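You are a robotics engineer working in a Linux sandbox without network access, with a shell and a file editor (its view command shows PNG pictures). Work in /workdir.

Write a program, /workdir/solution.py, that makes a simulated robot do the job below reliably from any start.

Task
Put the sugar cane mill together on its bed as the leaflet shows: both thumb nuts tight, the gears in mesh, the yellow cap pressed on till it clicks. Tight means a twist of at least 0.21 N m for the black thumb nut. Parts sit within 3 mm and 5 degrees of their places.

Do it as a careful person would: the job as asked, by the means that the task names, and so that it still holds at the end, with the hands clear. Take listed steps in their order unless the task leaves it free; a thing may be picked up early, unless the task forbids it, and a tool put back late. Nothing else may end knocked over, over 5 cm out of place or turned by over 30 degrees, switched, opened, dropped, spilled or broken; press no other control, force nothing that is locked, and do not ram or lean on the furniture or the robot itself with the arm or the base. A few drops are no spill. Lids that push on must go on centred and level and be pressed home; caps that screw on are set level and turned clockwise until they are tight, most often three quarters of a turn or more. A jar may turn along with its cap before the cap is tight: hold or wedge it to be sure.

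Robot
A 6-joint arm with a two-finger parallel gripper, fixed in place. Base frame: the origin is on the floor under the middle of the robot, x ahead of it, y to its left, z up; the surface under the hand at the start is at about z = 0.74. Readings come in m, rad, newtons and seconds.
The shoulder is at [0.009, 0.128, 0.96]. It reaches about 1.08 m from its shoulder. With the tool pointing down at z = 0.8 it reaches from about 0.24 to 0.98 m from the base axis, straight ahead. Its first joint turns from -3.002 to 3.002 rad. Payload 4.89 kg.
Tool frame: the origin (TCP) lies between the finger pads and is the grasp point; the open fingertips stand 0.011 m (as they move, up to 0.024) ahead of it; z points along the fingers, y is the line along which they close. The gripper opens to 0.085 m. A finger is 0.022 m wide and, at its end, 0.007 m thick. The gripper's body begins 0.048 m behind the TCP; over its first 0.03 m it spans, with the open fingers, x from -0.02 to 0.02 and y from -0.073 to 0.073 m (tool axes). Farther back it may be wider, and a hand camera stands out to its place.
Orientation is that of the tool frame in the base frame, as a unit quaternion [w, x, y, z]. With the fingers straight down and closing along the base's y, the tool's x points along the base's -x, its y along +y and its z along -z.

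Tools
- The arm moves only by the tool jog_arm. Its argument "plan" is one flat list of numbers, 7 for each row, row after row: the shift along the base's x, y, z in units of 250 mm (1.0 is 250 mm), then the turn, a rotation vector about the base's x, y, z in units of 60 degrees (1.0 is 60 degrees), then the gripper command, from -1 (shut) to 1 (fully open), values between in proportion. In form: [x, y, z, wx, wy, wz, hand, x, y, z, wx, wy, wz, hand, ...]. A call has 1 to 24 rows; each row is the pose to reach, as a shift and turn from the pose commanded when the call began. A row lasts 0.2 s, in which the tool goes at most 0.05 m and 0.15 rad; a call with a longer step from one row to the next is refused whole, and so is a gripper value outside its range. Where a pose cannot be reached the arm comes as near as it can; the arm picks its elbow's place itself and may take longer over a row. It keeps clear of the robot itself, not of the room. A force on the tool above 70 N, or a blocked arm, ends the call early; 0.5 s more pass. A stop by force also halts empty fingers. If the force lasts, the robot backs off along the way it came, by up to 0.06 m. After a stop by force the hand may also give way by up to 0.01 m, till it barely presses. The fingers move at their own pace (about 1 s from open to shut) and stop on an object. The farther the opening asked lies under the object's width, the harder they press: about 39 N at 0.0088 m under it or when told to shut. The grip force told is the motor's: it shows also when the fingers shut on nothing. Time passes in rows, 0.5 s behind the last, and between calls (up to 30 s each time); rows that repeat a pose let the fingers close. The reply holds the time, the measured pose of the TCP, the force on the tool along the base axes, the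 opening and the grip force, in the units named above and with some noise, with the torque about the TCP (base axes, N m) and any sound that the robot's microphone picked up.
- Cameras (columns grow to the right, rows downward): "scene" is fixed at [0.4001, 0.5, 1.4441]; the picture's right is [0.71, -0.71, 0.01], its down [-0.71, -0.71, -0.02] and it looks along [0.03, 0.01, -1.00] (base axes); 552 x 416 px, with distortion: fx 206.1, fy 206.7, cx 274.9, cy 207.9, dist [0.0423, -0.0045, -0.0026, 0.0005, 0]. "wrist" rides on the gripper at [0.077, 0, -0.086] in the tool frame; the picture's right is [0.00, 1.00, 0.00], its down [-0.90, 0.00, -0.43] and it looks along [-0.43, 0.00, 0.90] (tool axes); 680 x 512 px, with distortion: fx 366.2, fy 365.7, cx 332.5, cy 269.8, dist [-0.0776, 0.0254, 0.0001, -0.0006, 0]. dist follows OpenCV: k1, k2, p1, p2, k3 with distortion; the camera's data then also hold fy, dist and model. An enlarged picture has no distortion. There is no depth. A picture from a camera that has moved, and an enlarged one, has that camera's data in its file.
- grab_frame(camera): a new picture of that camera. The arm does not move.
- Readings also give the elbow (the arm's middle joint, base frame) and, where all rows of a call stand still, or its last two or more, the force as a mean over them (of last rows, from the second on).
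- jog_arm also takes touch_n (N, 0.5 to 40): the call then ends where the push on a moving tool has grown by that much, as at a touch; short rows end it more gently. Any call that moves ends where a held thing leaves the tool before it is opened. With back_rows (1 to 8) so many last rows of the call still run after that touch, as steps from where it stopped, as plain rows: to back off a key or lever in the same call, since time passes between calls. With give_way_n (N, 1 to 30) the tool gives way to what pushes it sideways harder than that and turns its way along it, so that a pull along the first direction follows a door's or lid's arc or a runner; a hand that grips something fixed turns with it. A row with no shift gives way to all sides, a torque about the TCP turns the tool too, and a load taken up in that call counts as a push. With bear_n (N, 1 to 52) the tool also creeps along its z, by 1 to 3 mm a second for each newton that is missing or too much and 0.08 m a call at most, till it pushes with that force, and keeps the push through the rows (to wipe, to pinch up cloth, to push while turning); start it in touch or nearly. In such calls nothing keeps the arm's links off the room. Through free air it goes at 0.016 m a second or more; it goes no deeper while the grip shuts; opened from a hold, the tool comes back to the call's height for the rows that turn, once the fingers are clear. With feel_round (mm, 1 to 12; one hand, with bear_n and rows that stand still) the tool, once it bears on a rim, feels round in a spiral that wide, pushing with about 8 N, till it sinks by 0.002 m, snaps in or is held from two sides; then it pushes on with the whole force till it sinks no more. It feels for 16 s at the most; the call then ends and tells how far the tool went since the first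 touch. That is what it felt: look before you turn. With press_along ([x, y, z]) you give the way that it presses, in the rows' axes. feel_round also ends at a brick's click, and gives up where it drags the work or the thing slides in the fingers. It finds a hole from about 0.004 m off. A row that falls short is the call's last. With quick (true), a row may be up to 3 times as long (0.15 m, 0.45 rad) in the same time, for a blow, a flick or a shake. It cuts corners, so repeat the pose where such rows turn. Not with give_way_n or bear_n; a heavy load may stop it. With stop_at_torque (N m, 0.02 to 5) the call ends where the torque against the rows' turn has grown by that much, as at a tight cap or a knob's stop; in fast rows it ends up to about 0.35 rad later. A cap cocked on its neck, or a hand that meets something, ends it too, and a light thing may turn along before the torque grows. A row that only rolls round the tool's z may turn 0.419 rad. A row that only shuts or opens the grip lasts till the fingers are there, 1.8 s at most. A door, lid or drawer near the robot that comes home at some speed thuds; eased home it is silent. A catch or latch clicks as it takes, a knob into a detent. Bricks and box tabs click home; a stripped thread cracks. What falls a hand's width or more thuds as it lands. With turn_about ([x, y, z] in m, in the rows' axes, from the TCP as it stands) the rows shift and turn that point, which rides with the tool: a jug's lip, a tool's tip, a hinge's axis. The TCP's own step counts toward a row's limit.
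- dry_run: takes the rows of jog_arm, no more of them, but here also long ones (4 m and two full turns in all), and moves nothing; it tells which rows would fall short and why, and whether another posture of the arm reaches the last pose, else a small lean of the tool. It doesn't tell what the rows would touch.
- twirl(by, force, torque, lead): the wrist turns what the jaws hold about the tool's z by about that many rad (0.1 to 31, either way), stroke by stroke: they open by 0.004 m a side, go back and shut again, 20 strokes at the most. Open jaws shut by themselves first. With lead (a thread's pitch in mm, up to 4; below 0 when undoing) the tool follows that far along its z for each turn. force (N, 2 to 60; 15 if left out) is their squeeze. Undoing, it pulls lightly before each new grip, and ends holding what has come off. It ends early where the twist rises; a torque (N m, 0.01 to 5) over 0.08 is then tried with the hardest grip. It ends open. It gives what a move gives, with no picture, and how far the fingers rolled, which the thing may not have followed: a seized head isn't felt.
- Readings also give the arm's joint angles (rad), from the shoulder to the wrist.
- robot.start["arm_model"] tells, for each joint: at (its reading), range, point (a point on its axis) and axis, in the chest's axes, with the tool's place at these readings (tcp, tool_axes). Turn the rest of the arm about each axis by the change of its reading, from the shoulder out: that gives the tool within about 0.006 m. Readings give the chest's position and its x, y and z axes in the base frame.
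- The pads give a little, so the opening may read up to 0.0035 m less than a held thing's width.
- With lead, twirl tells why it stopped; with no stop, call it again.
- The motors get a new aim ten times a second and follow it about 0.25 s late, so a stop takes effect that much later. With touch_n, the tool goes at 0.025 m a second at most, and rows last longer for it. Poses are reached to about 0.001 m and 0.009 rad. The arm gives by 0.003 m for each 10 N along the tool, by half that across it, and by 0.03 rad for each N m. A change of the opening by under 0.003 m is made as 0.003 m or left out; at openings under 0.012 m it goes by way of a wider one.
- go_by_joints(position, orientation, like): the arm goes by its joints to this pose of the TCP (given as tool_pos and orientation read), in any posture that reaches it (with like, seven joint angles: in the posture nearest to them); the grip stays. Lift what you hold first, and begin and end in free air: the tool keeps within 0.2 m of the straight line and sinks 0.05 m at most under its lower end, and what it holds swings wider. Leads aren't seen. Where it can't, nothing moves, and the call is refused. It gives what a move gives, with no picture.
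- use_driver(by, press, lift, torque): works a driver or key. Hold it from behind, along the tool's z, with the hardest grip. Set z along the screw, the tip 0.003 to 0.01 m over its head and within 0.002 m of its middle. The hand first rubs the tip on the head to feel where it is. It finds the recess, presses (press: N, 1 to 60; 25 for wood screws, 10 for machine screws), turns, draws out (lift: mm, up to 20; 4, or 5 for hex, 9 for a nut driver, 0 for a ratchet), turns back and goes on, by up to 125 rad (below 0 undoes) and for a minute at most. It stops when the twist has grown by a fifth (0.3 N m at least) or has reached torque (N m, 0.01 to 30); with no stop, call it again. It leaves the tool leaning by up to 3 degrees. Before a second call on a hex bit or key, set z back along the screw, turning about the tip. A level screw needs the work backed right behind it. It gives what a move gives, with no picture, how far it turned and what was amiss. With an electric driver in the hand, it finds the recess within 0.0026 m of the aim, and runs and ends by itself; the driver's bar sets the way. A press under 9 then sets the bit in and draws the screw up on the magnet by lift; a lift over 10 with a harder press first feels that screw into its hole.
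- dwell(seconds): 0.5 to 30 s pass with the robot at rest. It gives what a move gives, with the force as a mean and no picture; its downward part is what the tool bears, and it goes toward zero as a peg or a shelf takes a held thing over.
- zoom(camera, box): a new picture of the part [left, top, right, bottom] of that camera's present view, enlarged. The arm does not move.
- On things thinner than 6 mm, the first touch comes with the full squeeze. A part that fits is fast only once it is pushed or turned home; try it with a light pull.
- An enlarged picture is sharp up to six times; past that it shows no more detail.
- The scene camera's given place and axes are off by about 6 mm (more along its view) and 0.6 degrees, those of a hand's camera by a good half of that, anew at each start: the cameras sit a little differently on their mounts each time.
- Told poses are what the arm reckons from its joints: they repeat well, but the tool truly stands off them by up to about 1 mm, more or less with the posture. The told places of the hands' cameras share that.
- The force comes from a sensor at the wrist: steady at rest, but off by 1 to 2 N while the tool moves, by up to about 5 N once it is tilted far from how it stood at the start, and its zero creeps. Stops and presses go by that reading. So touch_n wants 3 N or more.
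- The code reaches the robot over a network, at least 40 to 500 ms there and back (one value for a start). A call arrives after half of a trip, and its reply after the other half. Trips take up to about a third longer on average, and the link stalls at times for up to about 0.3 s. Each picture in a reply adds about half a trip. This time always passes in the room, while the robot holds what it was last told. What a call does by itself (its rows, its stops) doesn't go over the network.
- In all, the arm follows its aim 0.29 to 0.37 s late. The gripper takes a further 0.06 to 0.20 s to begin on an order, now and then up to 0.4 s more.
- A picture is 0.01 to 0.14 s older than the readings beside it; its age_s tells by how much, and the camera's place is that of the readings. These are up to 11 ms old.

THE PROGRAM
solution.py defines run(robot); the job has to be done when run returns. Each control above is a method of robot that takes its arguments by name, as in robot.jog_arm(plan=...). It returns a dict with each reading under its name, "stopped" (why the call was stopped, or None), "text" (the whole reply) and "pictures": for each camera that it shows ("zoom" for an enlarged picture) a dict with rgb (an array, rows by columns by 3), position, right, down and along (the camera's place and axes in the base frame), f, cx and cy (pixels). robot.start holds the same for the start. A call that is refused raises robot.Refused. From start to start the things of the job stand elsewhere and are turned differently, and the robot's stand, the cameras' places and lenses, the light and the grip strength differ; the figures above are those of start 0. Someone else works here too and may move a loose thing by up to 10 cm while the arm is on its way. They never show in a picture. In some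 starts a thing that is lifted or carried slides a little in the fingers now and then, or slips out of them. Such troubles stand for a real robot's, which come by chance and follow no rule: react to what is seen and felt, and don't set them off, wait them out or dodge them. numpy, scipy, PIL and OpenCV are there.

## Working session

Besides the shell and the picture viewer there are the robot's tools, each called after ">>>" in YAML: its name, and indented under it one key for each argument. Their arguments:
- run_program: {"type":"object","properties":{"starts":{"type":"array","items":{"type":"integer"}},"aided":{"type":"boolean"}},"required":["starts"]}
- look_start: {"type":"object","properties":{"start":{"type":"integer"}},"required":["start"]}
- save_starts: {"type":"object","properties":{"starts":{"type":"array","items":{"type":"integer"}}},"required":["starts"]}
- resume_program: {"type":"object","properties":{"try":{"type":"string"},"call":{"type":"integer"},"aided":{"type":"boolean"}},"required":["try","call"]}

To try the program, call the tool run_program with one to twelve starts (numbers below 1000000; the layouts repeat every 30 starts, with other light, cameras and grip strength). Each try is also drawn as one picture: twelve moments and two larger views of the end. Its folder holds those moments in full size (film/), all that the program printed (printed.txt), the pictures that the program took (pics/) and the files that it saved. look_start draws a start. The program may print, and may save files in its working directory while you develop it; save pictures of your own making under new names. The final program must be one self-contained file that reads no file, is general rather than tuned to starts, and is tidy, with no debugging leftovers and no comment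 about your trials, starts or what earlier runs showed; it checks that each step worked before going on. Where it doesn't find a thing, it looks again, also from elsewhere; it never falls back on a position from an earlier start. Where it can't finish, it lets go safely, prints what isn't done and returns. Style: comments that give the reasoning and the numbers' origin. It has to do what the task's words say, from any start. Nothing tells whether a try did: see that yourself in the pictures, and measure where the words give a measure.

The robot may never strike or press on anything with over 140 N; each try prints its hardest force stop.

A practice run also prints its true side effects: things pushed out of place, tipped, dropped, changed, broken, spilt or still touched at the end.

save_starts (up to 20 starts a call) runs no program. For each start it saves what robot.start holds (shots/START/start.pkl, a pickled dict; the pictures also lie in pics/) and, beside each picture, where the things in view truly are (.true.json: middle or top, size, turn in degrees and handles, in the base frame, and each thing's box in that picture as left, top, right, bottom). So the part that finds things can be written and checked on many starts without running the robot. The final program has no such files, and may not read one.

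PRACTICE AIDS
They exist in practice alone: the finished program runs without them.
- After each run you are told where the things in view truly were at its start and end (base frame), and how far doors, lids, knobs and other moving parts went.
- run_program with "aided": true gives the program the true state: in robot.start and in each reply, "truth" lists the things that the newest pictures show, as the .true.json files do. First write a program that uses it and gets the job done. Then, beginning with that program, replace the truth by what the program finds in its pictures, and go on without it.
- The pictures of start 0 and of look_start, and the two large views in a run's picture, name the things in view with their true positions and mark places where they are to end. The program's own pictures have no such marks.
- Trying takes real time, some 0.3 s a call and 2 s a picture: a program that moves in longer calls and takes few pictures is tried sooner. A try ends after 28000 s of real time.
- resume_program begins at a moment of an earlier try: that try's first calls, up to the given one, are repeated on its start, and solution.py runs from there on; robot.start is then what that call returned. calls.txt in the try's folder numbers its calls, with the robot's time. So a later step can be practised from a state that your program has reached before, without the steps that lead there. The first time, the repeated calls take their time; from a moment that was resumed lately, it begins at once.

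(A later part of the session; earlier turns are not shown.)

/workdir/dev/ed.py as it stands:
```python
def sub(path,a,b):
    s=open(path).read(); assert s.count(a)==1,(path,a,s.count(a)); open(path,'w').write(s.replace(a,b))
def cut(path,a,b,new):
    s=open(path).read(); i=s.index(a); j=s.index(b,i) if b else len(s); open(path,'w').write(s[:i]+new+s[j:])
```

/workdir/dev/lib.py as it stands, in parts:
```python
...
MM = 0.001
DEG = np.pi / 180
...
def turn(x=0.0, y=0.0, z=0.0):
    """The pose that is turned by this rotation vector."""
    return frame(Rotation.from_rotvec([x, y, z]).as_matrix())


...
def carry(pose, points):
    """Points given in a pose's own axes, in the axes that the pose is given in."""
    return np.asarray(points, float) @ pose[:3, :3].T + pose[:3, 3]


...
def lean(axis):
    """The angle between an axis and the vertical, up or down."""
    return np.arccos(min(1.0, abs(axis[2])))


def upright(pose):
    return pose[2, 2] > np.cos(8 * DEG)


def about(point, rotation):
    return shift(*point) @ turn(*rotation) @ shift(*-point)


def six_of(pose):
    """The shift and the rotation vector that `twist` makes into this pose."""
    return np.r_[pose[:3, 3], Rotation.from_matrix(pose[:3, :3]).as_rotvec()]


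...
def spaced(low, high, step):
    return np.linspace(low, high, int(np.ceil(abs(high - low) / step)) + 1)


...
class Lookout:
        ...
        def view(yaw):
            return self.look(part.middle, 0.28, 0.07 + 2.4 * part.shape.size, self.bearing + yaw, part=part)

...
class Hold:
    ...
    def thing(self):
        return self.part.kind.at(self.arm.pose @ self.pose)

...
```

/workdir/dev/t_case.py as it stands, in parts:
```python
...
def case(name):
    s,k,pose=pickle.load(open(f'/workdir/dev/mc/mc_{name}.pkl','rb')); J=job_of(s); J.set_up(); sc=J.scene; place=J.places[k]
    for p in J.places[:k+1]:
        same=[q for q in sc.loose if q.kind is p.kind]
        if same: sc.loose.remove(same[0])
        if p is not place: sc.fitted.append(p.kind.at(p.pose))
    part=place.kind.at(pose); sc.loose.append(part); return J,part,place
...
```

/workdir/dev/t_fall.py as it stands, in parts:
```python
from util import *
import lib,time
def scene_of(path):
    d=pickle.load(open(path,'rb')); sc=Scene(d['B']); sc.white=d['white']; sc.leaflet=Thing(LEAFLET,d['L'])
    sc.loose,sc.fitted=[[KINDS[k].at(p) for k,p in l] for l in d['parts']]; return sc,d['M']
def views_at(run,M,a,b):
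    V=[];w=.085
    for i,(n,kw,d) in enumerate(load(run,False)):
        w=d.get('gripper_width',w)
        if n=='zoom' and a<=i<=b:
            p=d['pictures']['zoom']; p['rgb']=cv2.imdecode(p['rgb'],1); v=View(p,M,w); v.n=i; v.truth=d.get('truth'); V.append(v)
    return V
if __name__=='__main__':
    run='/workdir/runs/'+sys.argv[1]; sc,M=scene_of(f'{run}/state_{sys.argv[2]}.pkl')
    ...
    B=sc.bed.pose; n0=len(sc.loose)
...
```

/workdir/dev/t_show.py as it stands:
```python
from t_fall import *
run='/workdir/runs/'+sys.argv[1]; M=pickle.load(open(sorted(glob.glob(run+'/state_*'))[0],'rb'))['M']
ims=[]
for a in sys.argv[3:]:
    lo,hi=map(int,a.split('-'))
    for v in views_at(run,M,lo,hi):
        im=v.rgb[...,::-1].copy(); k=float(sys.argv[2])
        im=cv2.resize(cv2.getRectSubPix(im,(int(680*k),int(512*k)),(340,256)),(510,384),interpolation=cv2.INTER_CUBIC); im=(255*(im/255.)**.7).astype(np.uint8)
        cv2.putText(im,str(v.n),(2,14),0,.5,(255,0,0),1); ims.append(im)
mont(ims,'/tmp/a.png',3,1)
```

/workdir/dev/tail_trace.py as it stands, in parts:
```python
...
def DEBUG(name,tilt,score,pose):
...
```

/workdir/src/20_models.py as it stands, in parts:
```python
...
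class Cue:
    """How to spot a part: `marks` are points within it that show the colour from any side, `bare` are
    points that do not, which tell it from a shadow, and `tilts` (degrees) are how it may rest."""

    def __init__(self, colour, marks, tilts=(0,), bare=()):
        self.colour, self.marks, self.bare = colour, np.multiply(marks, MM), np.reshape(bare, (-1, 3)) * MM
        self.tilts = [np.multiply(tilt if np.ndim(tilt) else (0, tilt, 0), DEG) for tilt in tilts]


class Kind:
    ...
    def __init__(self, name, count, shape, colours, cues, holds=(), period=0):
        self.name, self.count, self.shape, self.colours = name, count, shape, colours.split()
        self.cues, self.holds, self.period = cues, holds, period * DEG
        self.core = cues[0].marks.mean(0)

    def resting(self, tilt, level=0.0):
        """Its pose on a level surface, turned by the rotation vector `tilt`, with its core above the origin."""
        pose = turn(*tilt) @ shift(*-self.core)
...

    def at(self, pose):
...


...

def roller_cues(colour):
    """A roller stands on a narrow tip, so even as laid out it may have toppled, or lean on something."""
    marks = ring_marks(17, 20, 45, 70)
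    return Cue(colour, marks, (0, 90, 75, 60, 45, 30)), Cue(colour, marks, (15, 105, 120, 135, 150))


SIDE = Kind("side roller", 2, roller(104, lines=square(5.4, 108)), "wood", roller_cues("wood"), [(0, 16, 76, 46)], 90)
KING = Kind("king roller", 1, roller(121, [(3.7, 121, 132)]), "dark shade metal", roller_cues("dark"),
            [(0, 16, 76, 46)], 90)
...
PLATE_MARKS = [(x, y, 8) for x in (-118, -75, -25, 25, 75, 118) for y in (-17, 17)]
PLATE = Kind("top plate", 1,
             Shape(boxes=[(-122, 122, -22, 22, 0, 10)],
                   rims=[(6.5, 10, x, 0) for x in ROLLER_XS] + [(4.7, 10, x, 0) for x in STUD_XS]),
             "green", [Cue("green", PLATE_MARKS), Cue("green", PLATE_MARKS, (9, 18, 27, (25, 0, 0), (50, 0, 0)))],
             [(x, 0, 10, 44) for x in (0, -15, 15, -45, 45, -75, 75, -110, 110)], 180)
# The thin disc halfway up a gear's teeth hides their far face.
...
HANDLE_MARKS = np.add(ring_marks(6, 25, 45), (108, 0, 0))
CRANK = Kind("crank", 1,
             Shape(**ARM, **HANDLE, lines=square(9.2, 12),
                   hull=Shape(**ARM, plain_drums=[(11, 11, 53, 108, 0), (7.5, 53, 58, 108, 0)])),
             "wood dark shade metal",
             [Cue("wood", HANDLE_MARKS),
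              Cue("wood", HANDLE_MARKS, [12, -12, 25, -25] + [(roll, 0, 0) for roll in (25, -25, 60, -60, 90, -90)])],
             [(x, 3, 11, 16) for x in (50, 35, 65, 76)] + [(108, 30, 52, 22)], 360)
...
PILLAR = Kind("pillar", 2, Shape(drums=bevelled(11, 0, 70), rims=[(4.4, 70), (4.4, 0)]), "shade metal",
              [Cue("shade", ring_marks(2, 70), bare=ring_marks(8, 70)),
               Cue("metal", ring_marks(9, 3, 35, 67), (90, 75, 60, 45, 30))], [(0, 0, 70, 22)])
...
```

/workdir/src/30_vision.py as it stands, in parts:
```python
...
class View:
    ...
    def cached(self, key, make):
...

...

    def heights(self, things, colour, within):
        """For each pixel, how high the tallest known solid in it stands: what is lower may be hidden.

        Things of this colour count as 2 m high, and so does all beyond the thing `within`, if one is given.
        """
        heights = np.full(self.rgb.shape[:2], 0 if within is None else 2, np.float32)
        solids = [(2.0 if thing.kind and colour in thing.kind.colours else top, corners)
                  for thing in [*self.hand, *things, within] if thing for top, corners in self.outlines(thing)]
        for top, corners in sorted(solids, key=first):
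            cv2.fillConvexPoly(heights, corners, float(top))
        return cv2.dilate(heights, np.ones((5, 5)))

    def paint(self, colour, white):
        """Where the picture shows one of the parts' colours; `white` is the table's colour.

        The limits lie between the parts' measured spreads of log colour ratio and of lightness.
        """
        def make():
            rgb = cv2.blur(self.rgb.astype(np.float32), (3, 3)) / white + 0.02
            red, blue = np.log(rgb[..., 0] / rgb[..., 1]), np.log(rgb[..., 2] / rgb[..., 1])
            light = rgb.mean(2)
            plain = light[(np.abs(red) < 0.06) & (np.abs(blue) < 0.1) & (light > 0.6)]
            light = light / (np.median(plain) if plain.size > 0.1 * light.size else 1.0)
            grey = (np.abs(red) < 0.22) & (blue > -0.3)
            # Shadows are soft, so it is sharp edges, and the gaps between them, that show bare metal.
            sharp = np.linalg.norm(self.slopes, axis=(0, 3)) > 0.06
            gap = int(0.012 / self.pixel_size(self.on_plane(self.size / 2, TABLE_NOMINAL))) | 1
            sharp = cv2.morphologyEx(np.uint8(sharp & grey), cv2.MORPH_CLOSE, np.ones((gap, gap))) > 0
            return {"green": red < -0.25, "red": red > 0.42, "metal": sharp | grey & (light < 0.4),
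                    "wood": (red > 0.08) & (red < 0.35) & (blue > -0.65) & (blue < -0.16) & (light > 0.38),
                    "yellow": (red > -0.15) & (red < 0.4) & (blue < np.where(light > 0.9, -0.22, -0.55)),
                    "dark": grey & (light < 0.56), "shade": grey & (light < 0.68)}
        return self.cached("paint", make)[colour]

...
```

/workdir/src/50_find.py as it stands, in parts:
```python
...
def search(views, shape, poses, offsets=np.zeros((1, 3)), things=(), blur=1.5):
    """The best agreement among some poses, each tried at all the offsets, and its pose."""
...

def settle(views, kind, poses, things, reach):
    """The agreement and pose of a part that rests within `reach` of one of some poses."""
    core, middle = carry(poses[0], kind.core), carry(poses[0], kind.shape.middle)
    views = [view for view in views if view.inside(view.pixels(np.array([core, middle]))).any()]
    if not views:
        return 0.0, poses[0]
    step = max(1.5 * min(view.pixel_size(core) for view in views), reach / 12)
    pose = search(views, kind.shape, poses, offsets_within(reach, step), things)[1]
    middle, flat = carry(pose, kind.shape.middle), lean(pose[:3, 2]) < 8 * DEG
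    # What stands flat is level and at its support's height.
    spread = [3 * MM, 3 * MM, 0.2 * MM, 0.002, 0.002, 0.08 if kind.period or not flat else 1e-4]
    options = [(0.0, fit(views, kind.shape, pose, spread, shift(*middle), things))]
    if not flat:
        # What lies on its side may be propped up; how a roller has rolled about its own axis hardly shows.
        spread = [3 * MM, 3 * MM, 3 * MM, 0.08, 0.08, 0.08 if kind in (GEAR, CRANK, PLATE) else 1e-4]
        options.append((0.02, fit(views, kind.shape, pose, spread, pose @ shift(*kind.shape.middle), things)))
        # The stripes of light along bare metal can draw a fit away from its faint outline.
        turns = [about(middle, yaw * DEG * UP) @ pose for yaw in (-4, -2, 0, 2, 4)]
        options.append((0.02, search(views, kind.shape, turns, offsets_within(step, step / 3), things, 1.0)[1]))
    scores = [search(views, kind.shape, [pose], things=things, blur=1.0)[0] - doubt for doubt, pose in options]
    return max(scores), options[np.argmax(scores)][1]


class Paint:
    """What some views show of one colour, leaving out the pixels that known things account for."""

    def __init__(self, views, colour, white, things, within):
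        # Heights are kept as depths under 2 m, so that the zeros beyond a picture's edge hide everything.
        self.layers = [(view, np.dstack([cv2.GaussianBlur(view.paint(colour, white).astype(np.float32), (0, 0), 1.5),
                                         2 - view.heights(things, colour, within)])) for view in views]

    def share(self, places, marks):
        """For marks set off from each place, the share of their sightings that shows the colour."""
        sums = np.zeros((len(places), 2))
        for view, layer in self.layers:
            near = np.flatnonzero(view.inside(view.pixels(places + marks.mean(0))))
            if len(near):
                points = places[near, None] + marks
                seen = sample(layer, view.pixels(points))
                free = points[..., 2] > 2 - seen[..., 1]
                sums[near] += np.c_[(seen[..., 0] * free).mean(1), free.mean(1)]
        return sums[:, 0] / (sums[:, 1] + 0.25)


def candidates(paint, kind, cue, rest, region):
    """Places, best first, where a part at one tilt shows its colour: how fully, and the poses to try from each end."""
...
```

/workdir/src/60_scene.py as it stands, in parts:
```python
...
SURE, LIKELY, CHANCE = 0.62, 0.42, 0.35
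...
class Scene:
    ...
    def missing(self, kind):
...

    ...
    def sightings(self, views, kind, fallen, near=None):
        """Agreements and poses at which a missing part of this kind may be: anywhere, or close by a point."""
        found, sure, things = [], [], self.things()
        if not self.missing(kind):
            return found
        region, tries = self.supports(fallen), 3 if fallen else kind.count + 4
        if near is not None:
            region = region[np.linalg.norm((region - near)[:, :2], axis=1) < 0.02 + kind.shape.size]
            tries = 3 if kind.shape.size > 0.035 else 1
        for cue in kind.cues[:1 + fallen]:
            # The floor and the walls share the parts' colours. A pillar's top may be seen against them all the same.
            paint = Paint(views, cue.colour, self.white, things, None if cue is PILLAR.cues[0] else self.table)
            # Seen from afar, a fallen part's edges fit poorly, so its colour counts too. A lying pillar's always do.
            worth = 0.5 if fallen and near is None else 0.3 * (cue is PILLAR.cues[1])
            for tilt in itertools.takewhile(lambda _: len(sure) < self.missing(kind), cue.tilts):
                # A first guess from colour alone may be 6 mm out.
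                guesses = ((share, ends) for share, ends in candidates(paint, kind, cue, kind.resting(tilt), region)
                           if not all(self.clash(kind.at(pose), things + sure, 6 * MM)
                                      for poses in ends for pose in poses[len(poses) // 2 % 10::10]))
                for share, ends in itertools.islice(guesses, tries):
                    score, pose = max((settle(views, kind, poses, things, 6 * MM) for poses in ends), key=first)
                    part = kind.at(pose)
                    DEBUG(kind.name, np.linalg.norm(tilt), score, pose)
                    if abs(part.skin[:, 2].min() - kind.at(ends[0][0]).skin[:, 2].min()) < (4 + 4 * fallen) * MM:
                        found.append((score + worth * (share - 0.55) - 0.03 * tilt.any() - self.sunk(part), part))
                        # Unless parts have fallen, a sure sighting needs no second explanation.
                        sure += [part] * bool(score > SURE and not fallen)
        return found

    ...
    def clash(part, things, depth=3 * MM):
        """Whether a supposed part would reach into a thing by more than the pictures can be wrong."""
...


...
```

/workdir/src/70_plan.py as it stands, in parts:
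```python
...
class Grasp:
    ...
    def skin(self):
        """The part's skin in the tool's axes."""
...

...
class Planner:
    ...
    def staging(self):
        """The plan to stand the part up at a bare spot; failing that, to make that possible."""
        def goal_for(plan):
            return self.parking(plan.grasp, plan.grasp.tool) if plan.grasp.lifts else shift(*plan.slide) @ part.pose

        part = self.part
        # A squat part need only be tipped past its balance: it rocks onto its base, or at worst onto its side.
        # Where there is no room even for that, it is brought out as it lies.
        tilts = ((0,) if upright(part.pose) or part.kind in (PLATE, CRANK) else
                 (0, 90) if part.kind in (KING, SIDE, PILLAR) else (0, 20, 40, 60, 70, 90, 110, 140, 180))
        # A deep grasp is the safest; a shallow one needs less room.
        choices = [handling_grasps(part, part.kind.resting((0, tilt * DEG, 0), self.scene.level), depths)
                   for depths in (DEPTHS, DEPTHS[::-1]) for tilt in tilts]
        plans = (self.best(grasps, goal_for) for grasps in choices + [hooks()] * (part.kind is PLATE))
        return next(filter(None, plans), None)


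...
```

>>> run_program:
  starts: [37,38,41,42]
  aided: true

```text
start 37: the program ran to its end; ended at 2679 s after 760 calls; force stops 0; side effects: none; picture: runs/019_start37/film.png
truly, at the start (base frame, m): brass bush middle [0.365, 0.646, 0.75], turned 76.0 degrees; pale side roller middle [-0.016, 0.534, 0.794], turned -117.0 degrees; red gear middle [0.862, 0.396, 0.751], turned -5.0 degrees; brass bush middle [0.31, 0.458, 0.75], turned 162.0 degrees; dark king roller middle [0.184, 0.73, 0.806], turned 56.0 degrees; red gear middle [0.75, 0.49, 0.751], turned 97.0 degrees; brass bush middle [0.185, 0.514, 0.75], turned -49.0 degrees; pale side roller middle [-0.025, 0.643, 0.794], turned -153.0 degrees; red gear middle [0.761, 0.665, 0.751], turned 77.0 degrees; juice strainer middle [0.348, 0.711, 0.75], turned -87.0 degrees; spacer pillar middle [0.359, 0.434, 0.775], turned -153.0 degrees; spacer pillar middle [0.112, 0.775, 0.775], turned -120.0 degrees; green top plate middle [0.554, 0.677, 0.745], turned 20.0 degrees; mill crank middle [0.639, 0.403, 0.769], turned -154.0 degrees; black thumb nut middle [0.681, 0.536, 0.747], turned -35.0 degrees; black thumb nut middle [0.429, 0.432, 0.747], turned 54.0 degrees
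truly, at the end (base frame, m): pale side roller middle [0.45, 0.57, 0.82], turned -165.0 degrees; red gear middle [0.45, 0.57, 0.865], turned 15.0 degrees; dark king roller middle [0.501, 0.57, 0.832], turned 90.0 degrees; red gear middle [0.5, 0.57, 0.865], turned 90.0 degrees; pale side roller middle [0.551, 0.57, 0.82], turned 105.0 degrees; red gear middle [0.551, 0.57, 0.865], turned -75.0 degrees; juice strainer middle [0.5, 0.518, 0.772], turned -72.0 degrees; green top plate middle [0.5, 0.57, 0.849], turned 0.0 degrees; mill crank middle [0.554, 0.57, 0.905], turned -1.0 degrees; black thumb nut middle [0.395, 0.57, 0.861], turned -16.0 degrees; black thumb nut middle [0.605, 0.57, 0.861], turned 36.0 degrees; yellow crank cap middle [0.501, 0.57, 0.897], turned -148.0 degrees; mill leaflet middle [0.536, 0.864, 0.873], turned 2.0 degrees; roller rack middle [0.18, 0.6, 0.749], turned 0.0 degrees
The mill is together: nuts tight, cap clicked on.
time 2678.6 calls 760

start 38: the program ran to its end; ended at 1273 s after 487 calls; force stops 0; side effects: cane roller1 on the floor; picture: runs/019_start38/film.png
truly, at the start (base frame, m): brass bush middle [0.323, 0.629, 0.75], turned -52.0 degrees; pale side roller middle [0.55, 0.776, 0.794], turned -116.0 degrees; red gear middle [0.626, 0.408, 0.751], turned 5.0 degrees; brass bush middle [0.628, 0.74, 0.75], turned 169.0 degrees; dark king roller middle [0.205, 0.724, 0.806], turned 112.0 degrees; red gear middle [0.744, 0.303, 0.751], turned 165.0 degrees; brass bush middle [0.429, 0.561, 0.75], turned -71.0 degrees; pale side roller middle [0.148, 0.845, 0.794], turned -132.0 degrees; red gear middle [0.663, 0.226, 0.751], turned -110.0 degrees; juice strainer middle [0.367, 0.697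, 0.75], turned 5.0 degrees; spacer pillar middle [0.141, 0.966, 0.775], turned 145.0 degrees; spacer pillar middle [0.127, 0.71, 0.775], turned -170.0 degrees; green top plate middle [0.914, 0.279, 0.745], turned 75.0 degrees; mill crank middle [0.458, 0.41, 0.769], turned -51.0 degrees; black thumb nut middle [0.612, 0.282, 0.747], turned -46.0 degrees; black thumb nut middle [0.721, 0.485, 0.747], turned 81.0 degrees
truly, at the end (base frame, m): brass bush middle [0.509, 0.65, 0.772], turned -22.0 degrees; pale side roller middle [0.761, 0.143, 0.794], turned -120.0 degrees; brass bush middle [0.579, 0.579, 0.772], turned -70.0 degrees; brass bush middle [0.544, 0.615, 0.772], turned -87.0 degrees; pale side roller middle [0.148, 0.845, 0.794], turned -132.0 degrees; juice strainer middle [0.507, 0.579, 0.772], turned -10.0 degrees; spacer pillar middle [0.141, 0.966, 0.775], turned 145.0 degrees; spacer pillar middle [0.127, 0.71, 0.775], turned -170.0 degrees; mill crank middle [0.458, 0.41, 0.769], turned -51.0 degrees; roller rack middle [0.339, 0.863, 0.749], turned -45.0 degrees
Giving up. king roller: no success in 8 goes
Not fitted: king roller, side roller, side roller, pillar, pillar, top plate, thumb nut, thumb nut, gear, gear, gear, crank, cap
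time 1273.2 calls 487

start 41: the program ran to its end; ended at 2039 s after 646 calls; force stops 0; side effects: none; picture: runs/019_start41/film.png
truly, at the start (base frame, m): brass bush middle [0.179, 0.594, 0.75], turned -130.0 degrees; pale side roller middle [0.469, 0.81, 0.763], turned 130.0 degrees; red gear middle [0.757, 0.499, 0.751], turned 2.0 degrees; brass bush middle [0.159, 0.66, 0.75], turned -169.0 degrees; dark king roller middle [0.191, 0.826, 0.806], turned 117.0 degrees; red gear middle [0.67, 0.588, 0.751], turned -168.0 degrees; brass bush middle [0.534, 0.741, 0.75], turned 52.0 degrees; pale side roller middle [0.345, 0.625, 0.794], turned 157.0 degrees; red gear middle [0.755, 0.227, 0.751], turned 78.0 degrees; juice strainer middle [0.455, 0.907, 0.75], turned 95.0 degrees; spacer pillar middle [0.37, 0.535, 0.775], turned -61.0 degrees; spacer pillar middle [0.272, 0.725, 0.775], turned 56.0 degrees; green top plate middle [0.909, 0.341, 0.745], turned -163.0 degrees; mill crank middle [0.468, 0.476, 0.769], turned -52.0 degrees; black thumb nut middle [0.702, 0.372, 0.747], turned 12.0 degrees; black thumb nut middle [0.569, 0.276, 0.747], turned -116.0 degrees
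truly, at the end (base frame, m): pale side roller middle [0.581, 0.51, 0.82], turned -120.0 degrees; red gear middle [0.509, 0.581, 0.865], turned 60.0 degrees; dark king roller middle [0.545, 0.545, 0.832], turned 135.0 degrees; red gear middle [0.545, 0.545, 0.865], turned -135.0 degrees; pale side roller middle [0.509, 0.58, 0.82], turned 60.0 degrees; red gear middle [0.58, 0.51, 0.865], turned 60.0 degrees; juice strainer middle [0.508, 0.507, 0.772], turned 84.0 degrees; spacer pillar middle [0.47, 0.618, 0.809], turned -46.0 degrees; green top plate middle [0.545, 0.545, 0.849], turned 135.0 degrees; mill crank middle [0.583, 0.506, 0.905], turned -45.0 degrees; black thumb nut middle [0.47, 0.619, 0.861], turned 15.0 degrees; black thumb nut middle [0.619, 0.47, 0.861], turned -136.0 degrees; yellow crank cap middle [0.545, 0.545, 0.897], turned -91.0 degrees; mill leaflet middle [0.789, 0.712, 0.873], turned -42.0 degrees; roller rack middle [0.339, 0.792, 0.749], turned -45.0 degrees
The mill is together: nuts tight, cap clicked on.
time 2039.1 calls 646

start 42: the program ran to its end; ended at 3052 s after 942 calls; force stops 0; side effects: none; picture: runs/019_start42/film.png
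truly, at the start (base frame, m): brass bush middle [0.534, -0.182, 0.75], turned 99.0 degrees; pale side roller middle [0.799, -0.144, 0.794], turned -90.0 degrees; red gear middle [0.762, -0.363, 0.751], turned 166.0 degrees; brass bush middle [0.819, -0.036, 0.75], turned 111.0 degrees; dark king roller middle [0.781, -0.236, 0.806], turned 125.0 degrees; red gear middle [0.577, -0.543, 0.751], turned -35.0 degrees; brass bush middle [0.499, -0.228, 0.75], turned 95.0 degrees; pale side roller middle [0.518, -0.097, 0.794], turned -47.0 degrees; red gear middle [0.55, -0.706, 0.751], turned -120.0 degrees; juice strainer middle [0.873, 0.172, 0.75], turned 158.0 degrees; spacer pillar middle [0.818, -0.086, 0.775], turned -115.0 degrees; spacer pillar middle [0.587, -0.042, 0.775], turned -51.0 degrees; green top plate middle [0.739, -0.563, 0.745], turned 121.0 degrees; mill crank middle [0.511, -0.342, 0.769], turned 100.0 degrees; black thumb nut middle [0.567, -0.323, 0.747], turned -83.0 degrees; black thumb nut middle [0.452, -0.423, 0.747], turned -18.0 degrees
truly, at the end (base frame, m): pale side roller middle [0.669, -0.25, 0.82], turned -165.0 degrees; red gear middle [0.67, -0.3, 0.865], turned -90.0 degrees; dark king roller middle [0.67, -0.3, 0.832], turned 180.0 degrees; red gear middle [0.67, -0.35, 0.865], turned 15.0 degrees; pale side roller middle [0.669, -0.35, 0.82], turned -75.0 degrees; red gear middle [0.67, -0.25, 0.865], turned -75.0 degrees; juice strainer middle [0.618, -0.3, 0.772], turned 135.0 degrees; spacer pillar middle [0.67, -0.195, 0.809], turned -136.0 degrees; spacer pillar middle [0.67, -0.404, 0.809], turned -169.0 degrees; green top plate middle [0.669, -0.3, 0.849], turned 90.0 degrees; mill crank middle [0.551, -0.316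, 0.772], turned -107.0 degrees; black thumb nut middle [0.67, -0.405, 0.861], turned 51.0 degrees; black thumb nut middle [0.67, -0.195, 0.861], turned -14.0 degrees; yellow crank cap middle [0.448, -0.656, 0.748], turned 156.0 degrees; roller rack middle [0.7, 0.02, 0.749], turned -90.0 degrees
Giving up. crank: no success in 8 goes
Not fitted: crank, cap
time 3051.8 calls 942
```

```bash
cd /workdir; for s in 37 38 41 42; do echo "== $s"; grep "===\|PRINT\|left the tool\|truth\|\*\* .*thud\|put_down\|make_way" runs/019_start$s/trace.txt | grep -v "!!" | cut -c1-150; done
```

```text
== 37
[  64    170]          truth off [-0.4 -0.5  0.4] tilt 0
[ 149    344] === DROP king roller [-20. 113.  59.] tipped
[ 149    344]   PRINT king roller: a move ended early: let go on purpose
[ 165    419]          truth off [-0.7 -0.6  0.3] tilt 90
[ 173    472]          truth off [-0.6 -0.5  0.5] tilt 90
[ 173    472] make_way <king roller [-76. 125. -11.] tilt 90> 0.0015 
[ 180    521] put_down [-535.  241.  -34.] 
[ 322    849]       ** jog_arm thud None
[ 323    850] === DROP thumb nut [-104.    0.  123.] tipped
[ 323    850]   PRINT thumb nut: a move ended early: let go on purpose
[ 341    914]          truth off [-0.4 -1.3  0.7] tilt 180
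[ 371   1173]          truth off [-0.4 -1.3  0.6] tilt 180
[ 371   1173] make_way <thumb nut [-102.  -58.    7.] tilt 180> 0.0015 
[ 378   1218] put_down [-107. -150.  -19.] 
[ 381   1226] === DROP thumb nut [-112. -155.   -5.] tipped
[ 381   1226]   PRINT thumb nut: a move ended early: let go on purpose
[ 399   1296]          truth off [-0.3 -0.8  1.4] tilt 0
[ 409   1344]       ** jog_arm None stopped in row 7: the held thing left the tool; the commanded pose is now the measured one
[ 409   1344]   PRINT thumb nut: a move ended early: stopped in row 7: the held thing left the tool; the commanded pose is now the measured one
[ 426   1405]          truth off [-0.2 -0.8  1.6] tilt 0
[ 433   1448]   PRINT thumb nut: the thumb nut is no longer where it was
[ 452   1506]          truth off [-0.4 -0.7  1.4] tilt 0
[ 452   1506]   PRINT thumb nut: it is no longer where it was
[ 487   1755] === DROP gear [  -0. -150.   34.] tipped
[ 487   1755]   PRINT gear: a move ended early: let go on purpose
[ 503   1818]          truth off [-0.8 -0.5  0.4] tilt 0
[ 536   1917] === DROP gear [ 266. -168.   34.] tipped
[ 536   1917]   PRINT gear: a move ended early: let go on purpose
[ 554   1991]          truth off [-0.2 -0.8  0.2] tilt 0
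[ 578   2069] make_way <gear [261.  95. -23.] tilt 0> 0.0015 
[ 585   2089] put_down [ -62. -180.  -34.] 
[ 589   2102] === DROP gear [ 210. -119.   52.] tipped
[ 589   2102]   PRINT gear: a move ended early: let go on purpose
[ 606   2166]          truth off [-0.2 -0.5  0.7] tilt 13
[ 616   2231]          truth off [-0.5 -0.5  0.1] tilt 13
[ 616   2231] make_way <gear [ 214. -117.  -17.] tilt 14> 0.0015 
[ 623   2277] put_down [ -62. -180.  -34.] 
[ 642   2317]       ** jog_arm None stopped in row 18: the held thing left the tool; the commanded pose is now the measured one
[ 642   2317]   PRINT gear: a move ended early: stopped in row 18: the held thing left the tool; the commanded pose is now the measured one
[ 658   2376]          truth off [-0.8 -1.2  0.5] tilt 0
[ 688   2468]       ** jog_arm None stopped in row 13: the held thing left the tool; the commanded pose is now the measured one
[ 688   2468]   PRINT crank: a move ended early: stopped in row 13: the held thing left the tool; the commanded pose is now the measured one
[ 704   2539]          truth off [-1.1 -0.7 -0. ] tilt 0
[ 725   2611] make_way <cap [293.   5. -26.] tilt 0> 0.0015 
[ 731   2624] put_down [212. -81. -34.] 
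== 38
[  38     88] make_way <side roller [-110.  119.   18.] tilt 0> 0.0015 
[  45    105] put_down [ 485. -180.  -34.] 
[ 112    225] make_way <bush [-29. 148. -24.] tilt 0> 0.0015 
[ 118    237] put_down [-212.  -81.  -34.] 
[ 121    246] === DROP bush [-211.   15.   15.] tipped
[ 121    246]   PRINT bush: a move ended early: let go on purpose
[ 138    295]          truth off [-0.7 -0.3 -0.1] tilt 0
[ 141    319] make_way <bush [-210.  109.  -23.] tilt 0> 0.0015 
[ 144    326]   PRINT bush: the bush is no longer where it was
[ 164    385]          truth off [-0.8  0.3 -0.3] tilt 0
[ 164    385]   PRINT bush: it is no longer where it was
[ 168    425] make_way <bush [-303.  114.  -23.] tilt 0> 0.0015 
[ 175    447] put_down [-236.  -81.  -34.] 
[ 214    531]       ** jog_arm thud None
[ 215    532]       ** dwell thud None
[ 215    532] === DROP king roller [ -1. -39.  90.] tipped
[ 215    532]   PRINT king roller: a move ended early: let go on purpose
[ 262    642]   PRINT king roller: none was found
[ 298    735]   PRINT king roller: none was found
[ 334    832]   PRINT king roller: none was found
[ 370    922]   PRINT king roller: none was found
[ 412   1061]          truth off [ 334.4 -357.6  767. ] tilt 90
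[ 412   1061]   PRINT king roller: none was found
[ 449   1164]   PRINT king roller: none was found
[ 485   1255]   PRINT king roller: none was found
[ 486   1272]   PRINT leaving: a move ended early: out of reach
[ 487   1273]   PRINT leaving: a move ended early: out of reach
== 41
[  46    121]          truth off [-1.6 -1.4  1.6] tilt 90
[  51    160] make_way <crank [  -6. -102.   -5.] tilt 0> 0.0015 
[  58    176] put_down [ 473. -142.  -34.] 
[  70    204] make_way <strainer [-319.  193.  -23.] tilt 0> 0.0015 
[  76    218] put_down [-460. -155.  -34.] 
[  91    245]   PRINT strainer: the strainer is no longer where it was
[ 110    302]          truth off [0.1 0.2 1.9] tilt 0
[ 110    302]   PRINT strainer: it is no longer where it was
[ 200    505] === DROP king roller [-117.   68.   74.] tipped
[ 200    505]   PRINT king roller: a move ended early: let go on purpose
[ 218    588]          truth off [-0.2  0.1  0.7] tilt 88
[ 228    651]          truth off [-0.2  0.   1. ] tilt 88
[ 228    651] make_way <king roller [-164.   30.    9.] tilt 89> 0.0015 
[ 235    697] put_down [-411. -180.  -34.] 
[ 292    820]          truth off [-1.8 -1.4  1.4] tilt 90
[ 292    820] make_way <side roller [-241.  132.  -11.] tilt 90> 0.0015 
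[ 298    864] put_down [-273. -118.  -11.] 
[ 316    907]          truth off [0.3 2.4 0.8] tilt 90
[ 316    907] make_way <side roller [-239. -158.  -11.] tilt 90> 0.0015 
[ 323    954] put_down [-236. -180.  -34.] 
[ 450   1370]       ** jog_arm thud None
[ 451   1371] === DROP thumb nut [126. -23. 117.] tipped
[ 451   1371]   PRINT thumb nut: a move ended early: let go on purpose
[ 469   1430]          truth off [-0.1  0.1  2. ] tilt 0
[ 563   1790] === DROP crank [  53. -150.   26.] tipped
[ 563   1790]   PRINT crank: a move ended early: let go on purpose
[ 579   1861]          truth off [-0.6  0.7  0.6] tilt 0
[ 609   1945] === DROP cap [  73. -182.   57.] tipped
[ 609   1945]   PRINT cap: a move ended early: let go on purpose
[ 626   1991]          no truth
== 42
[  39     89] make_way <thumb nut [  23. -103.  -26.] tilt 0> 0.0015 
[  46    109] put_down [-361. -106.  -34.] 
[ 161    323] === DROP side roller [-51. 110.  33.] tipped
[ 161    323]   PRINT side roller: a move ended early: let go on purpose
[ 178    394]          truth off [ 0.9  0.7 -1. ] tilt 0
[ 227    518]       ** jog_arm thud None
[ 228    519] === DROP pillar [-105.   -1.  150.] tipped
[ 228    519]   PRINT pillar: a move ended early: let go on purpose
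[ 247    579]          truth off [0.6 0.4 0.7] tilt 90
[ 277    681]          truth off [0.7 0.4 0.8] tilt 90
[ 277    681] make_way <pillar [-332. -119.  -23.] tilt 90> 0.0015 
[ 284    712] put_down [-246.  -72.  -23.] 
[ 301    751]          truth off [0.6 0.8 0.6] tilt 90
[ 301    751] make_way <pillar [-236. -105.  -23.] tilt 90> 0.0015 
[ 308    775] put_down [-236. -106.  -34.] 
[ 370    908] === DROP thumb nut [-138.  -38.  104.] tipped
[ 370    908]   PRINT thumb nut: a move ended early: let go on purpose
[ 388    975]          truth off [0.9 0.4 0.7] tilt 180
[ 417   1230]          truth off [0.8 0.4 0.8] tilt 180
[ 417   1230] make_way <thumb nut [-169.  -96.  -27.] tilt 180> 0.0015 
[ 424   1277] put_down [-213.  -98.  -19.] 
[ 443   1327]          truth off [0.  0.7 0.6] tilt 90
[ 443   1327] make_way <thumb nut [-212. -107.  -19.] tilt 90> 0.0015 
[ 450   1366] put_down [-211. -106.  -34.] 
[ 494   1614] === DROP gear [  2. 109.  16.] tipped
[ 494   1614]   PRINT gear: a move ended early: let go on purpose
[ 511   1679]          truth off [0.5 0.6 0.8] tilt 0
[ 545   1777] === DROP gear [ -50. -150.   52.] tipped
[ 545   1777]   PRINT gear: a move ended early: let go on purpose
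[ 561   1841]          truth off [ 0.9 -0.3  1. ] tilt 12
[ 589   1935]          truth off [ 1.1 -0.2  1. ] tilt 12
[ 589   1935] make_way <gear [   8. -133.  -17.] tilt 12> 0.0015 
[ 596   1982] put_down [ 212. -130.  -34.] 
[ 599   1987] === DROP gear [ 159. -131.    5.] 
[ 599   1987]   PRINT gear: a move ended early: let go on purpose
[ 615   2051]          truth off [1.4 0.4 1. ] tilt 11
[ 623   2102]          truth off [1.2 0.5 1.1] tilt 11
[ 623   2102] make_way <gear [  30. -128.  -17.] tilt 11> 0.0015 
[ 630   2147] put_down [ 212. -130.  -34.] 
[ 670   2220] === DROP crank [ 56. -22. 174.] tipped
[ 670   2220]   PRINT crank: a move ended early: let go on purpose
[ 686   2292]          truth off [19.9  2.8 -2.6] tilt 90
[ 723   2420]   PRINT crank: none was found
[ 760   2526]   PRINT crank: none was found
[ 796   2623]   PRINT crank: none was found
[ 832   2720]   PRINT crank: none was found
[ 868   2819]   PRINT crank: none was found
[ 904   2915]   PRINT crank: none was found
[ 941   3020]   PRINT crank: none was found
```

```bash
cd /workdir; awk '/DROP crank/{f=1} f' runs/019_start42/trace.txt | head -24 | cut -c1-170; echo; awk '/DROP thumb/{f=1} f' runs/019_start42/trace.txt | head -30 | cut -c1-170; cd dev; python3 t_show.py 019_start42 1 672-686
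```

```text
[ 670   2220] === DROP crank [ 56. -22. 174.] tipped
[ 670   2220]   !! carry_over a move ended early: let go on purpose
[ 670   2220]   !! go_at a move ended early: let go on purpose
[ 670   2220]   PRINT crank: a move ended early: let go on purpose
[ 672   2223] go_at crank 
[ 672   2223] take_stock [ 56. -22. 174.] 
[ 686   2292]       confirm study [] 0.13 [ 0.4  3.   0.1 -0.  -0.1 -0.6]
[ 686   2292]    check -> (False, '<crank [  13. -100.   -5.] tilt 0>')
[ 686   2292]          truth off [19.9  2.8 -2.6] tilt 90
[ 686   2292] survey 
[ 707   2363] survey 
[ 723   2420]    take_stock -> ['crank']
[ 723   2420]   !! go_at none was found
[ 723   2420]   PRINT crank: none was found
[ 723   2420] go_at crank 
[ 723   2420] take_stock 
[ 723   2420] survey 
[ 744   2489] survey 
[ 760   2526]    take_stock -> ['crank']
[ 760   2526]   !! go_at none was found
[ 760   2526]   PRINT crank: none was found
[ 760   2526] go_at crank 
[ 760   2526] take_stock 
[ 760   2526] survey 

[ 370    908] === DROP thumb nut [-138.  -38.  104.] tipped
[ 370    908]   !! carry_over a move ended early: let go on purpose
[ 370    908]   !! go_at a move ended early: let go on purpose
[ 370    908]   PRINT thumb nut: a move ended early: let go on purpose
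[ 372    912] go_at thumb nut 
[ 372    912] take_stock [-138.  -38.  104.] 
[ 381    938]       confirm crank 0.8 [-0.2  0.4  0.   0.   0.   0.1]
[ 388    975]       confirm study [(0.88, 180), (0.88, 180), (0.84, 178), (0.78, 0), (0.44, 20)] 0.91 [-0.  -0.3 -0.   0.  -0.  -0. ]
[ 388    975]    check -> (True, '<thumb nut [-169.  -96.  -27.] tilt 180>')
[ 388    975]          truth off [0.9 0.4 0.7] tilt 180
[ 388    975]    take_stock -> []
[ 388    975] inspect <thumb nut [ 123. -219.  -26.] tilt 0> 
[ 390   1008]       confirm crank 0.81 [-1.4  0.2 -0.   0.1  0.1  0.2]
[ 391   1008]       confirm thumb nut 0.91 [ 0.6  0.3  0.3  0.1 -0.1 -0. ]
[ 391   1008]    check -> (True, '<thumb nut [ 123. -218.  -26.] tilt 0>')
[ 391   1008] take <thumb nut at [ 123. -218.  -26.] worth 6.0 lean 0 w 30 open 42 slide 0 lifts True goal_up True> 
[ 394   1015]       confirm thumb nut 0.82 [-0.3 -0.1  0.4 -0.1 -0.   0. ]
[ 397   1021]    grip -> (29.9, 35.6, array([ 0. , -0.4, -0.2,  0.1, -0.1,  0. ]))
[ 399   1027]       in hand [0.88, 0.82, 0.8] 0.88 [ 0.   0.1  0.2 -0.  -0.  -0.1]
[ 401   1031]    carry_over -> [-0.2  0.3  4.2 -0.  -0.1 -0. ]
[ 402   1034]       touch after 15.8 of 19.2 at 3 N
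[ 402   1034]    lower -> (True, array([ 0. ,  0.5,  8.4, -0. , -0.1, -0. ]))
[ 405   1204]       ** twirl None the twist at the wrist rose to the torque asked for
[ 405   1204]    tighten -> (True, 3.4)
[ 409   1209]       on_place thumb nut 0.76 [-0.2 -0.3  1.2  0.1 -0.  -0. ]
[ 409   1209] go_at thumb nut 
[ 409   1209] inspect <thumb nut [-169.  -96.  -27.] tilt 180> 
[ 417   1230]       confirm study [(0.88, 180), (0.88, 180), (0.85, 178), (0.78, 0), (0.45, 20)] 0.91 [ 0.2  0.  -0.1  0.   0.  -0. ]
[ 417   1230]    check -> (True, '<thumb nut [-169.  -96.  -27.] tilt 180>')
[ 417   1230]          truth off [0.8 0.4 0.8] tilt 180
```

View /tmp/a.png

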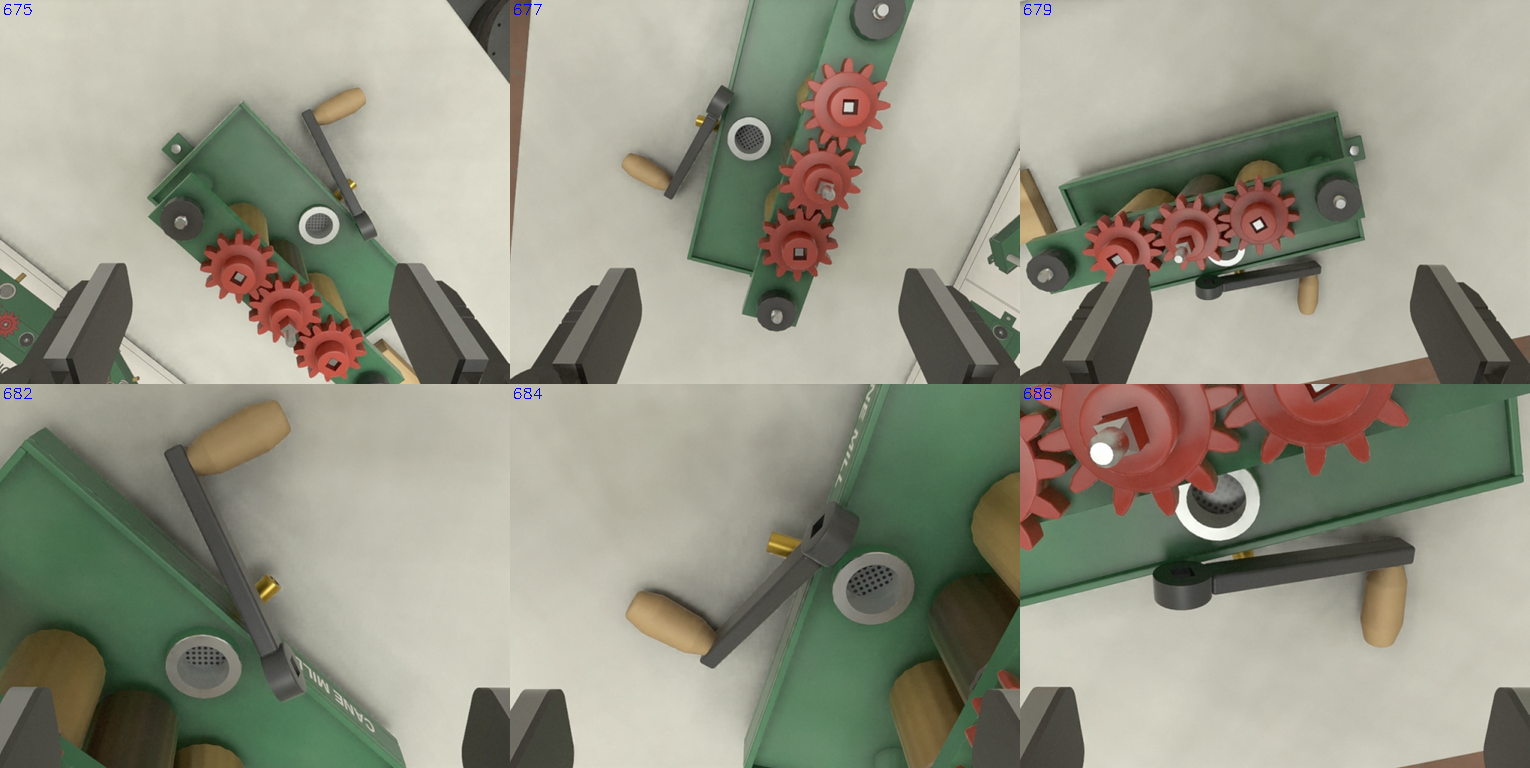

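```bash
cd /workdir; cp -r src dev/src_bak5; cat > /tmp/e.py <<'E'
import sys; sys.path.insert(0,'/workdir/dev')
from ed import *
p='src/20_models.py'
sub(p,'''def roller_cues(colour):''','''def propped(rolls, pitches):
    """The tilts of a long part that has rolled about its length and has one end propped up."""
    return [six_of(turn(y=pitch * DEG) @ turn(x=roll * DEG))[3:] / DEG for roll in rolls for pitch in pitches]


def roller_cues(colour):''')
sub(p,'''"green", [Cue("green", PLATE_MARKS), Cue("green", PLATE_MARKS, (9, 18, 27, (25, 0, 0), (50, 0, 0)))],''',
'''"green", [Cue("green", PLATE_MARKS),
                       Cue("green", PLATE_MARKS, propped((0, 30, -30, 60, -60, 90), (3, 12, 22, 35)))],''')
sub(p,'''              Cue("wood", HANDLE_MARKS, [12, -12, 25, -25] + [(roll, 0, 0) for roll in (25, -25, 60, -60, 90, -90)])],''',
'''              Cue("wood metal", [(x, 0, 7) for x in range(-5, 116, 15)] + [(108, 0, z) for z in (20, 31, 42, 53)],
                  propped(range(-120, 181, 30), (0, 15, -15, 32, -32)))],''')
sub(p,'''    """How to spot a part: `marks` are points within it that show the colour from any side, `bare` are
    points that do not, which tell it from a shadow, and `tilts` (degrees) are how it may rest."""

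    def __init__(self, colour, marks, tilts=(0,), bare=()):
        self.colour, self.marks, self.bare = colour, np.multiply(marks, MM), np.reshape(bare, (-1, 3)) * MM''',
'''    """How to spot a part: `marks` are points within it that show one of the colours from any side, `bare`
    are points that do not, which tell it from a shadow, and `tilts` (degrees) are how it may rest."""

    def __init__(self, colours, marks, tilts=(0,), bare=()):
        self.colours = set(colours.split())
        self.marks, self.bare = np.multiply(marks, MM), np.reshape(bare, (-1, 3)) * MM''')
sub(p,'''name, count, shape, colours.split()''','''name, count, shape, set(colours.split())''')
p='src/30_vision.py'
sub(p,'''    def heights(self, things, colour, within):''','''    def heights(self, things, colours, within):''')
sub(p,'''Things of this colour count''','''Things of these colours count''')
sub(p,'''thing.kind and colour in thing.kind.colours else''','''thing.kind and colours & thing.kind.colours else''')
sub(p,'''    def paint(self, colour, white):
        """Where the picture shows one of the parts' colours;''','''    def paint(self, colours, white):
        """Where the picture shows any of some of the parts' colours;''')
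sub(p,'''        return self.cached("paint", make)[colour]''','''        return np.any([self.cached("paint", make)[colour] for colour in colours], 0).astype(np.float32)''')
p='src/50_find.py'
sub(p,'''    """What some views show of one colour, leaving''','''    """What some views show of some colours, leaving''')
sub(p,'''views, colour, white, things, within):''','''views, colours, white, things, within):''')
sub(p,'''view.paint(colour, white).astype(np.float32), (0, 0), 1.5),
                                         2 - view.heights(things, colour, within)''','''view.paint(colours, white), (0, 0), 1.5),
                                         2 - view.heights(things, colours, within)''')
sub(p,'''def settle(views''','''def scan(views, shape, pose, things):
    """Turn a long part about each of its axes in turn to where it agrees best; a fit does not reach so far."""
    side = spaced(-3 * MM, 3 * MM, 1.5 * MM)
    for axis, reach in ((1, 12), (2, 12), (0, 21), (1, 6), (2, 6), (0, 9)):
        poses = [pose @ about(shape.middle, np.eye(3)[axis] * angle * DEG) for angle in np.linspace(-reach, reach, 13)]
        pose = search(views, shape, poses, np.array(list(itertools.product(side, side, side))), things, 2.5)[1]
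    return pose


def settle(views''')
sub(p,'''    middle, flat = carry(pose, kind.shape.middle), lean(pose[:3, 2]) < 8 * DEG
''','''    flat = lean(pose[:3, 2]) < 2 * DEG or lean(pose[:3, 2]) < 8 * DEG and kind not in (CRANK, PLATE)
    if not flat and kind in (CRANK, PLATE):
        pose = scan(views, kind.shape, pose, things)
    middle = carry(pose, kind.shape.middle)
''')
p='src/60_scene.py'
sub(p,'''Paint(views, cue.colour, self''','''Paint(views, cue.colours, self''')
cut(p,'''            for tilt in itertools.takewhile(lambda _: len(sure)''','''        return found

    def sunk''','''            tilts = itertools.takewhile(lambda _: len(sure) < self.missing(kind), cue.tilts)
            guesses = (guess for tilt in tilts for guess in itertools.islice(
                filter(possible, candidates(paint, kind, cue, kind.resting(tilt), region)), tries))
            # Of a long part's many tilts, colour alone can rule out most.
            if len(cue.tilts) > 12:
                guesses = sorted(guesses, key=first)[-10:]
            for share, ends in guesses:
                score, pose = max((settle(views, kind, poses, things, 6 * MM) for poses in ends), key=first)
                part, guess = kind.at(pose), kind.at(ends[0][0])
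                DEBUG(kind.name, np.arccos(guess.pose[2, 2] * 0.99999), score, pose)
                if abs(part.skin[:, 2].min() - guess.skin[:, 2].min()) < (4 + 4 * fallen) * MM or score > SURE and fallen:
                    doubt = 0.03 * (not upright(guess.pose)) + self.sunk(part)
                    found.append((score + worth * (share - 0.55) - doubt, part))
                    # Unless parts have fallen, a sure sighting needs no second explanation.
                    sure += [part] * bool(score > SURE and not fallen)
''')
sub(p,'''        found, sure, things = [], [], self.things()
        if not self.missing(kind):
''','''        def possible(guess):
            """A first guess from colour alone may be 6 mm out."""
            poses = [pose for poses in guess[1] for pose in poses[len(poses) // 2 % 10::10]]
            return not all(self.clash(kind.at(pose), things + sure, 6 * MM) for pose in poses)

        found, sure, things = [], [], self.things()
        if not self.missing(kind):
''')
p='src/70_plan.py'
sub(p,'''        tilts = ((0,) if upright(part.pose) or part.kind in (PLATE, CRANK) else
                 (0, 90) if part.kind in (KING, SIDE, PILLAR) else''','''        tilts = ((0,) if upright(part.pose) or part.kind is PLATE else
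                 (0, 90) if part.kind in (KING, SIDE, PILLAR, CRANK) else''')
E
python3 /tmp/e.py && dev/build.sh dev/tail_trace.py; cd dev; export OMP_NUM_THREADS=1; (timeout 560 python3 -u t_fall3.py nv 019_start42:672 > /tmp/o1 2>&1 & timeout 560 python3 -u t_fall3.py sv 019_start42:686 > /tmp/o2 2>&1; wait); cat /tmp/o1 /tmp/o2 | cut -c1-200
```

```text
019_start42 672 near 94 [('crank tilt 88/90 off [ 2.  -0.6  1.3]', 0.89)] missing []
      crank 0 0.37 [ 594. -265.  740.] 0
      crank 0 0.3 [ 593. -272.  740.] 0
      crank 0 0.11 [ 592. -276.  740.] 0
      crank 15 0.37 [ 598. -250.  750.] 6
      crank 119 0.64 [ 596. -272.  730.] 91
      crank 15 0.36 [ 578. -362.  722.] 26
      crank 0 0.31 [ 551. -370.  740.] 0
      crank 0 0.36 [ 592. -261.  740.] 0
      crank 65 0.72 [ 594. -276.  791.] 87
      crank 61 0.47 [ 597. -277.  785.] 59
      crank 119 0.73 [ 595. -277.  792.] 90
      crank 90 0.75 [ 595. -278.  794.] 88
      crank 90 0.72 [ 594. -269.  767.] 83
019_start42 686 study 93 True crank tilt 90/90 off [ 1.7 -0.1  0.2] [(0.6, 90), (0.55, 95), (0.49, 105)]
      crank 0 0.15 [ 602. -266.  740.] 0
      crank 0 0.15 [ 603. -266.  740.] 0
      crank 0 0.15 [ 608. -420.  740.] 0
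      crank 0 0.22 [ 609. -269.  740.] 0
      crank 33 0.29 [ 604. -253.  749.] 28
      crank 119 0.52 [ 596. -278.  794.] 105
      crank 33 0.25 [ 564. -371.  748.] 61
      crank 0 0.2 [ 575. -360.  740.] 0
      crank 33 0.27 [ 602. -258.  760.] 10
      crank 65 0.63 [ 594. -277.  792.] 90
      crank 15 0.26 [ 607. -264.  739.] 23
      crank 90 0.64 [ 595. -278.  793.] 95
      crank 90 0.49 [ 600. -276.  780.] 93
      confirm stud 0 0.01 [-2.  5.  0.] 0
```

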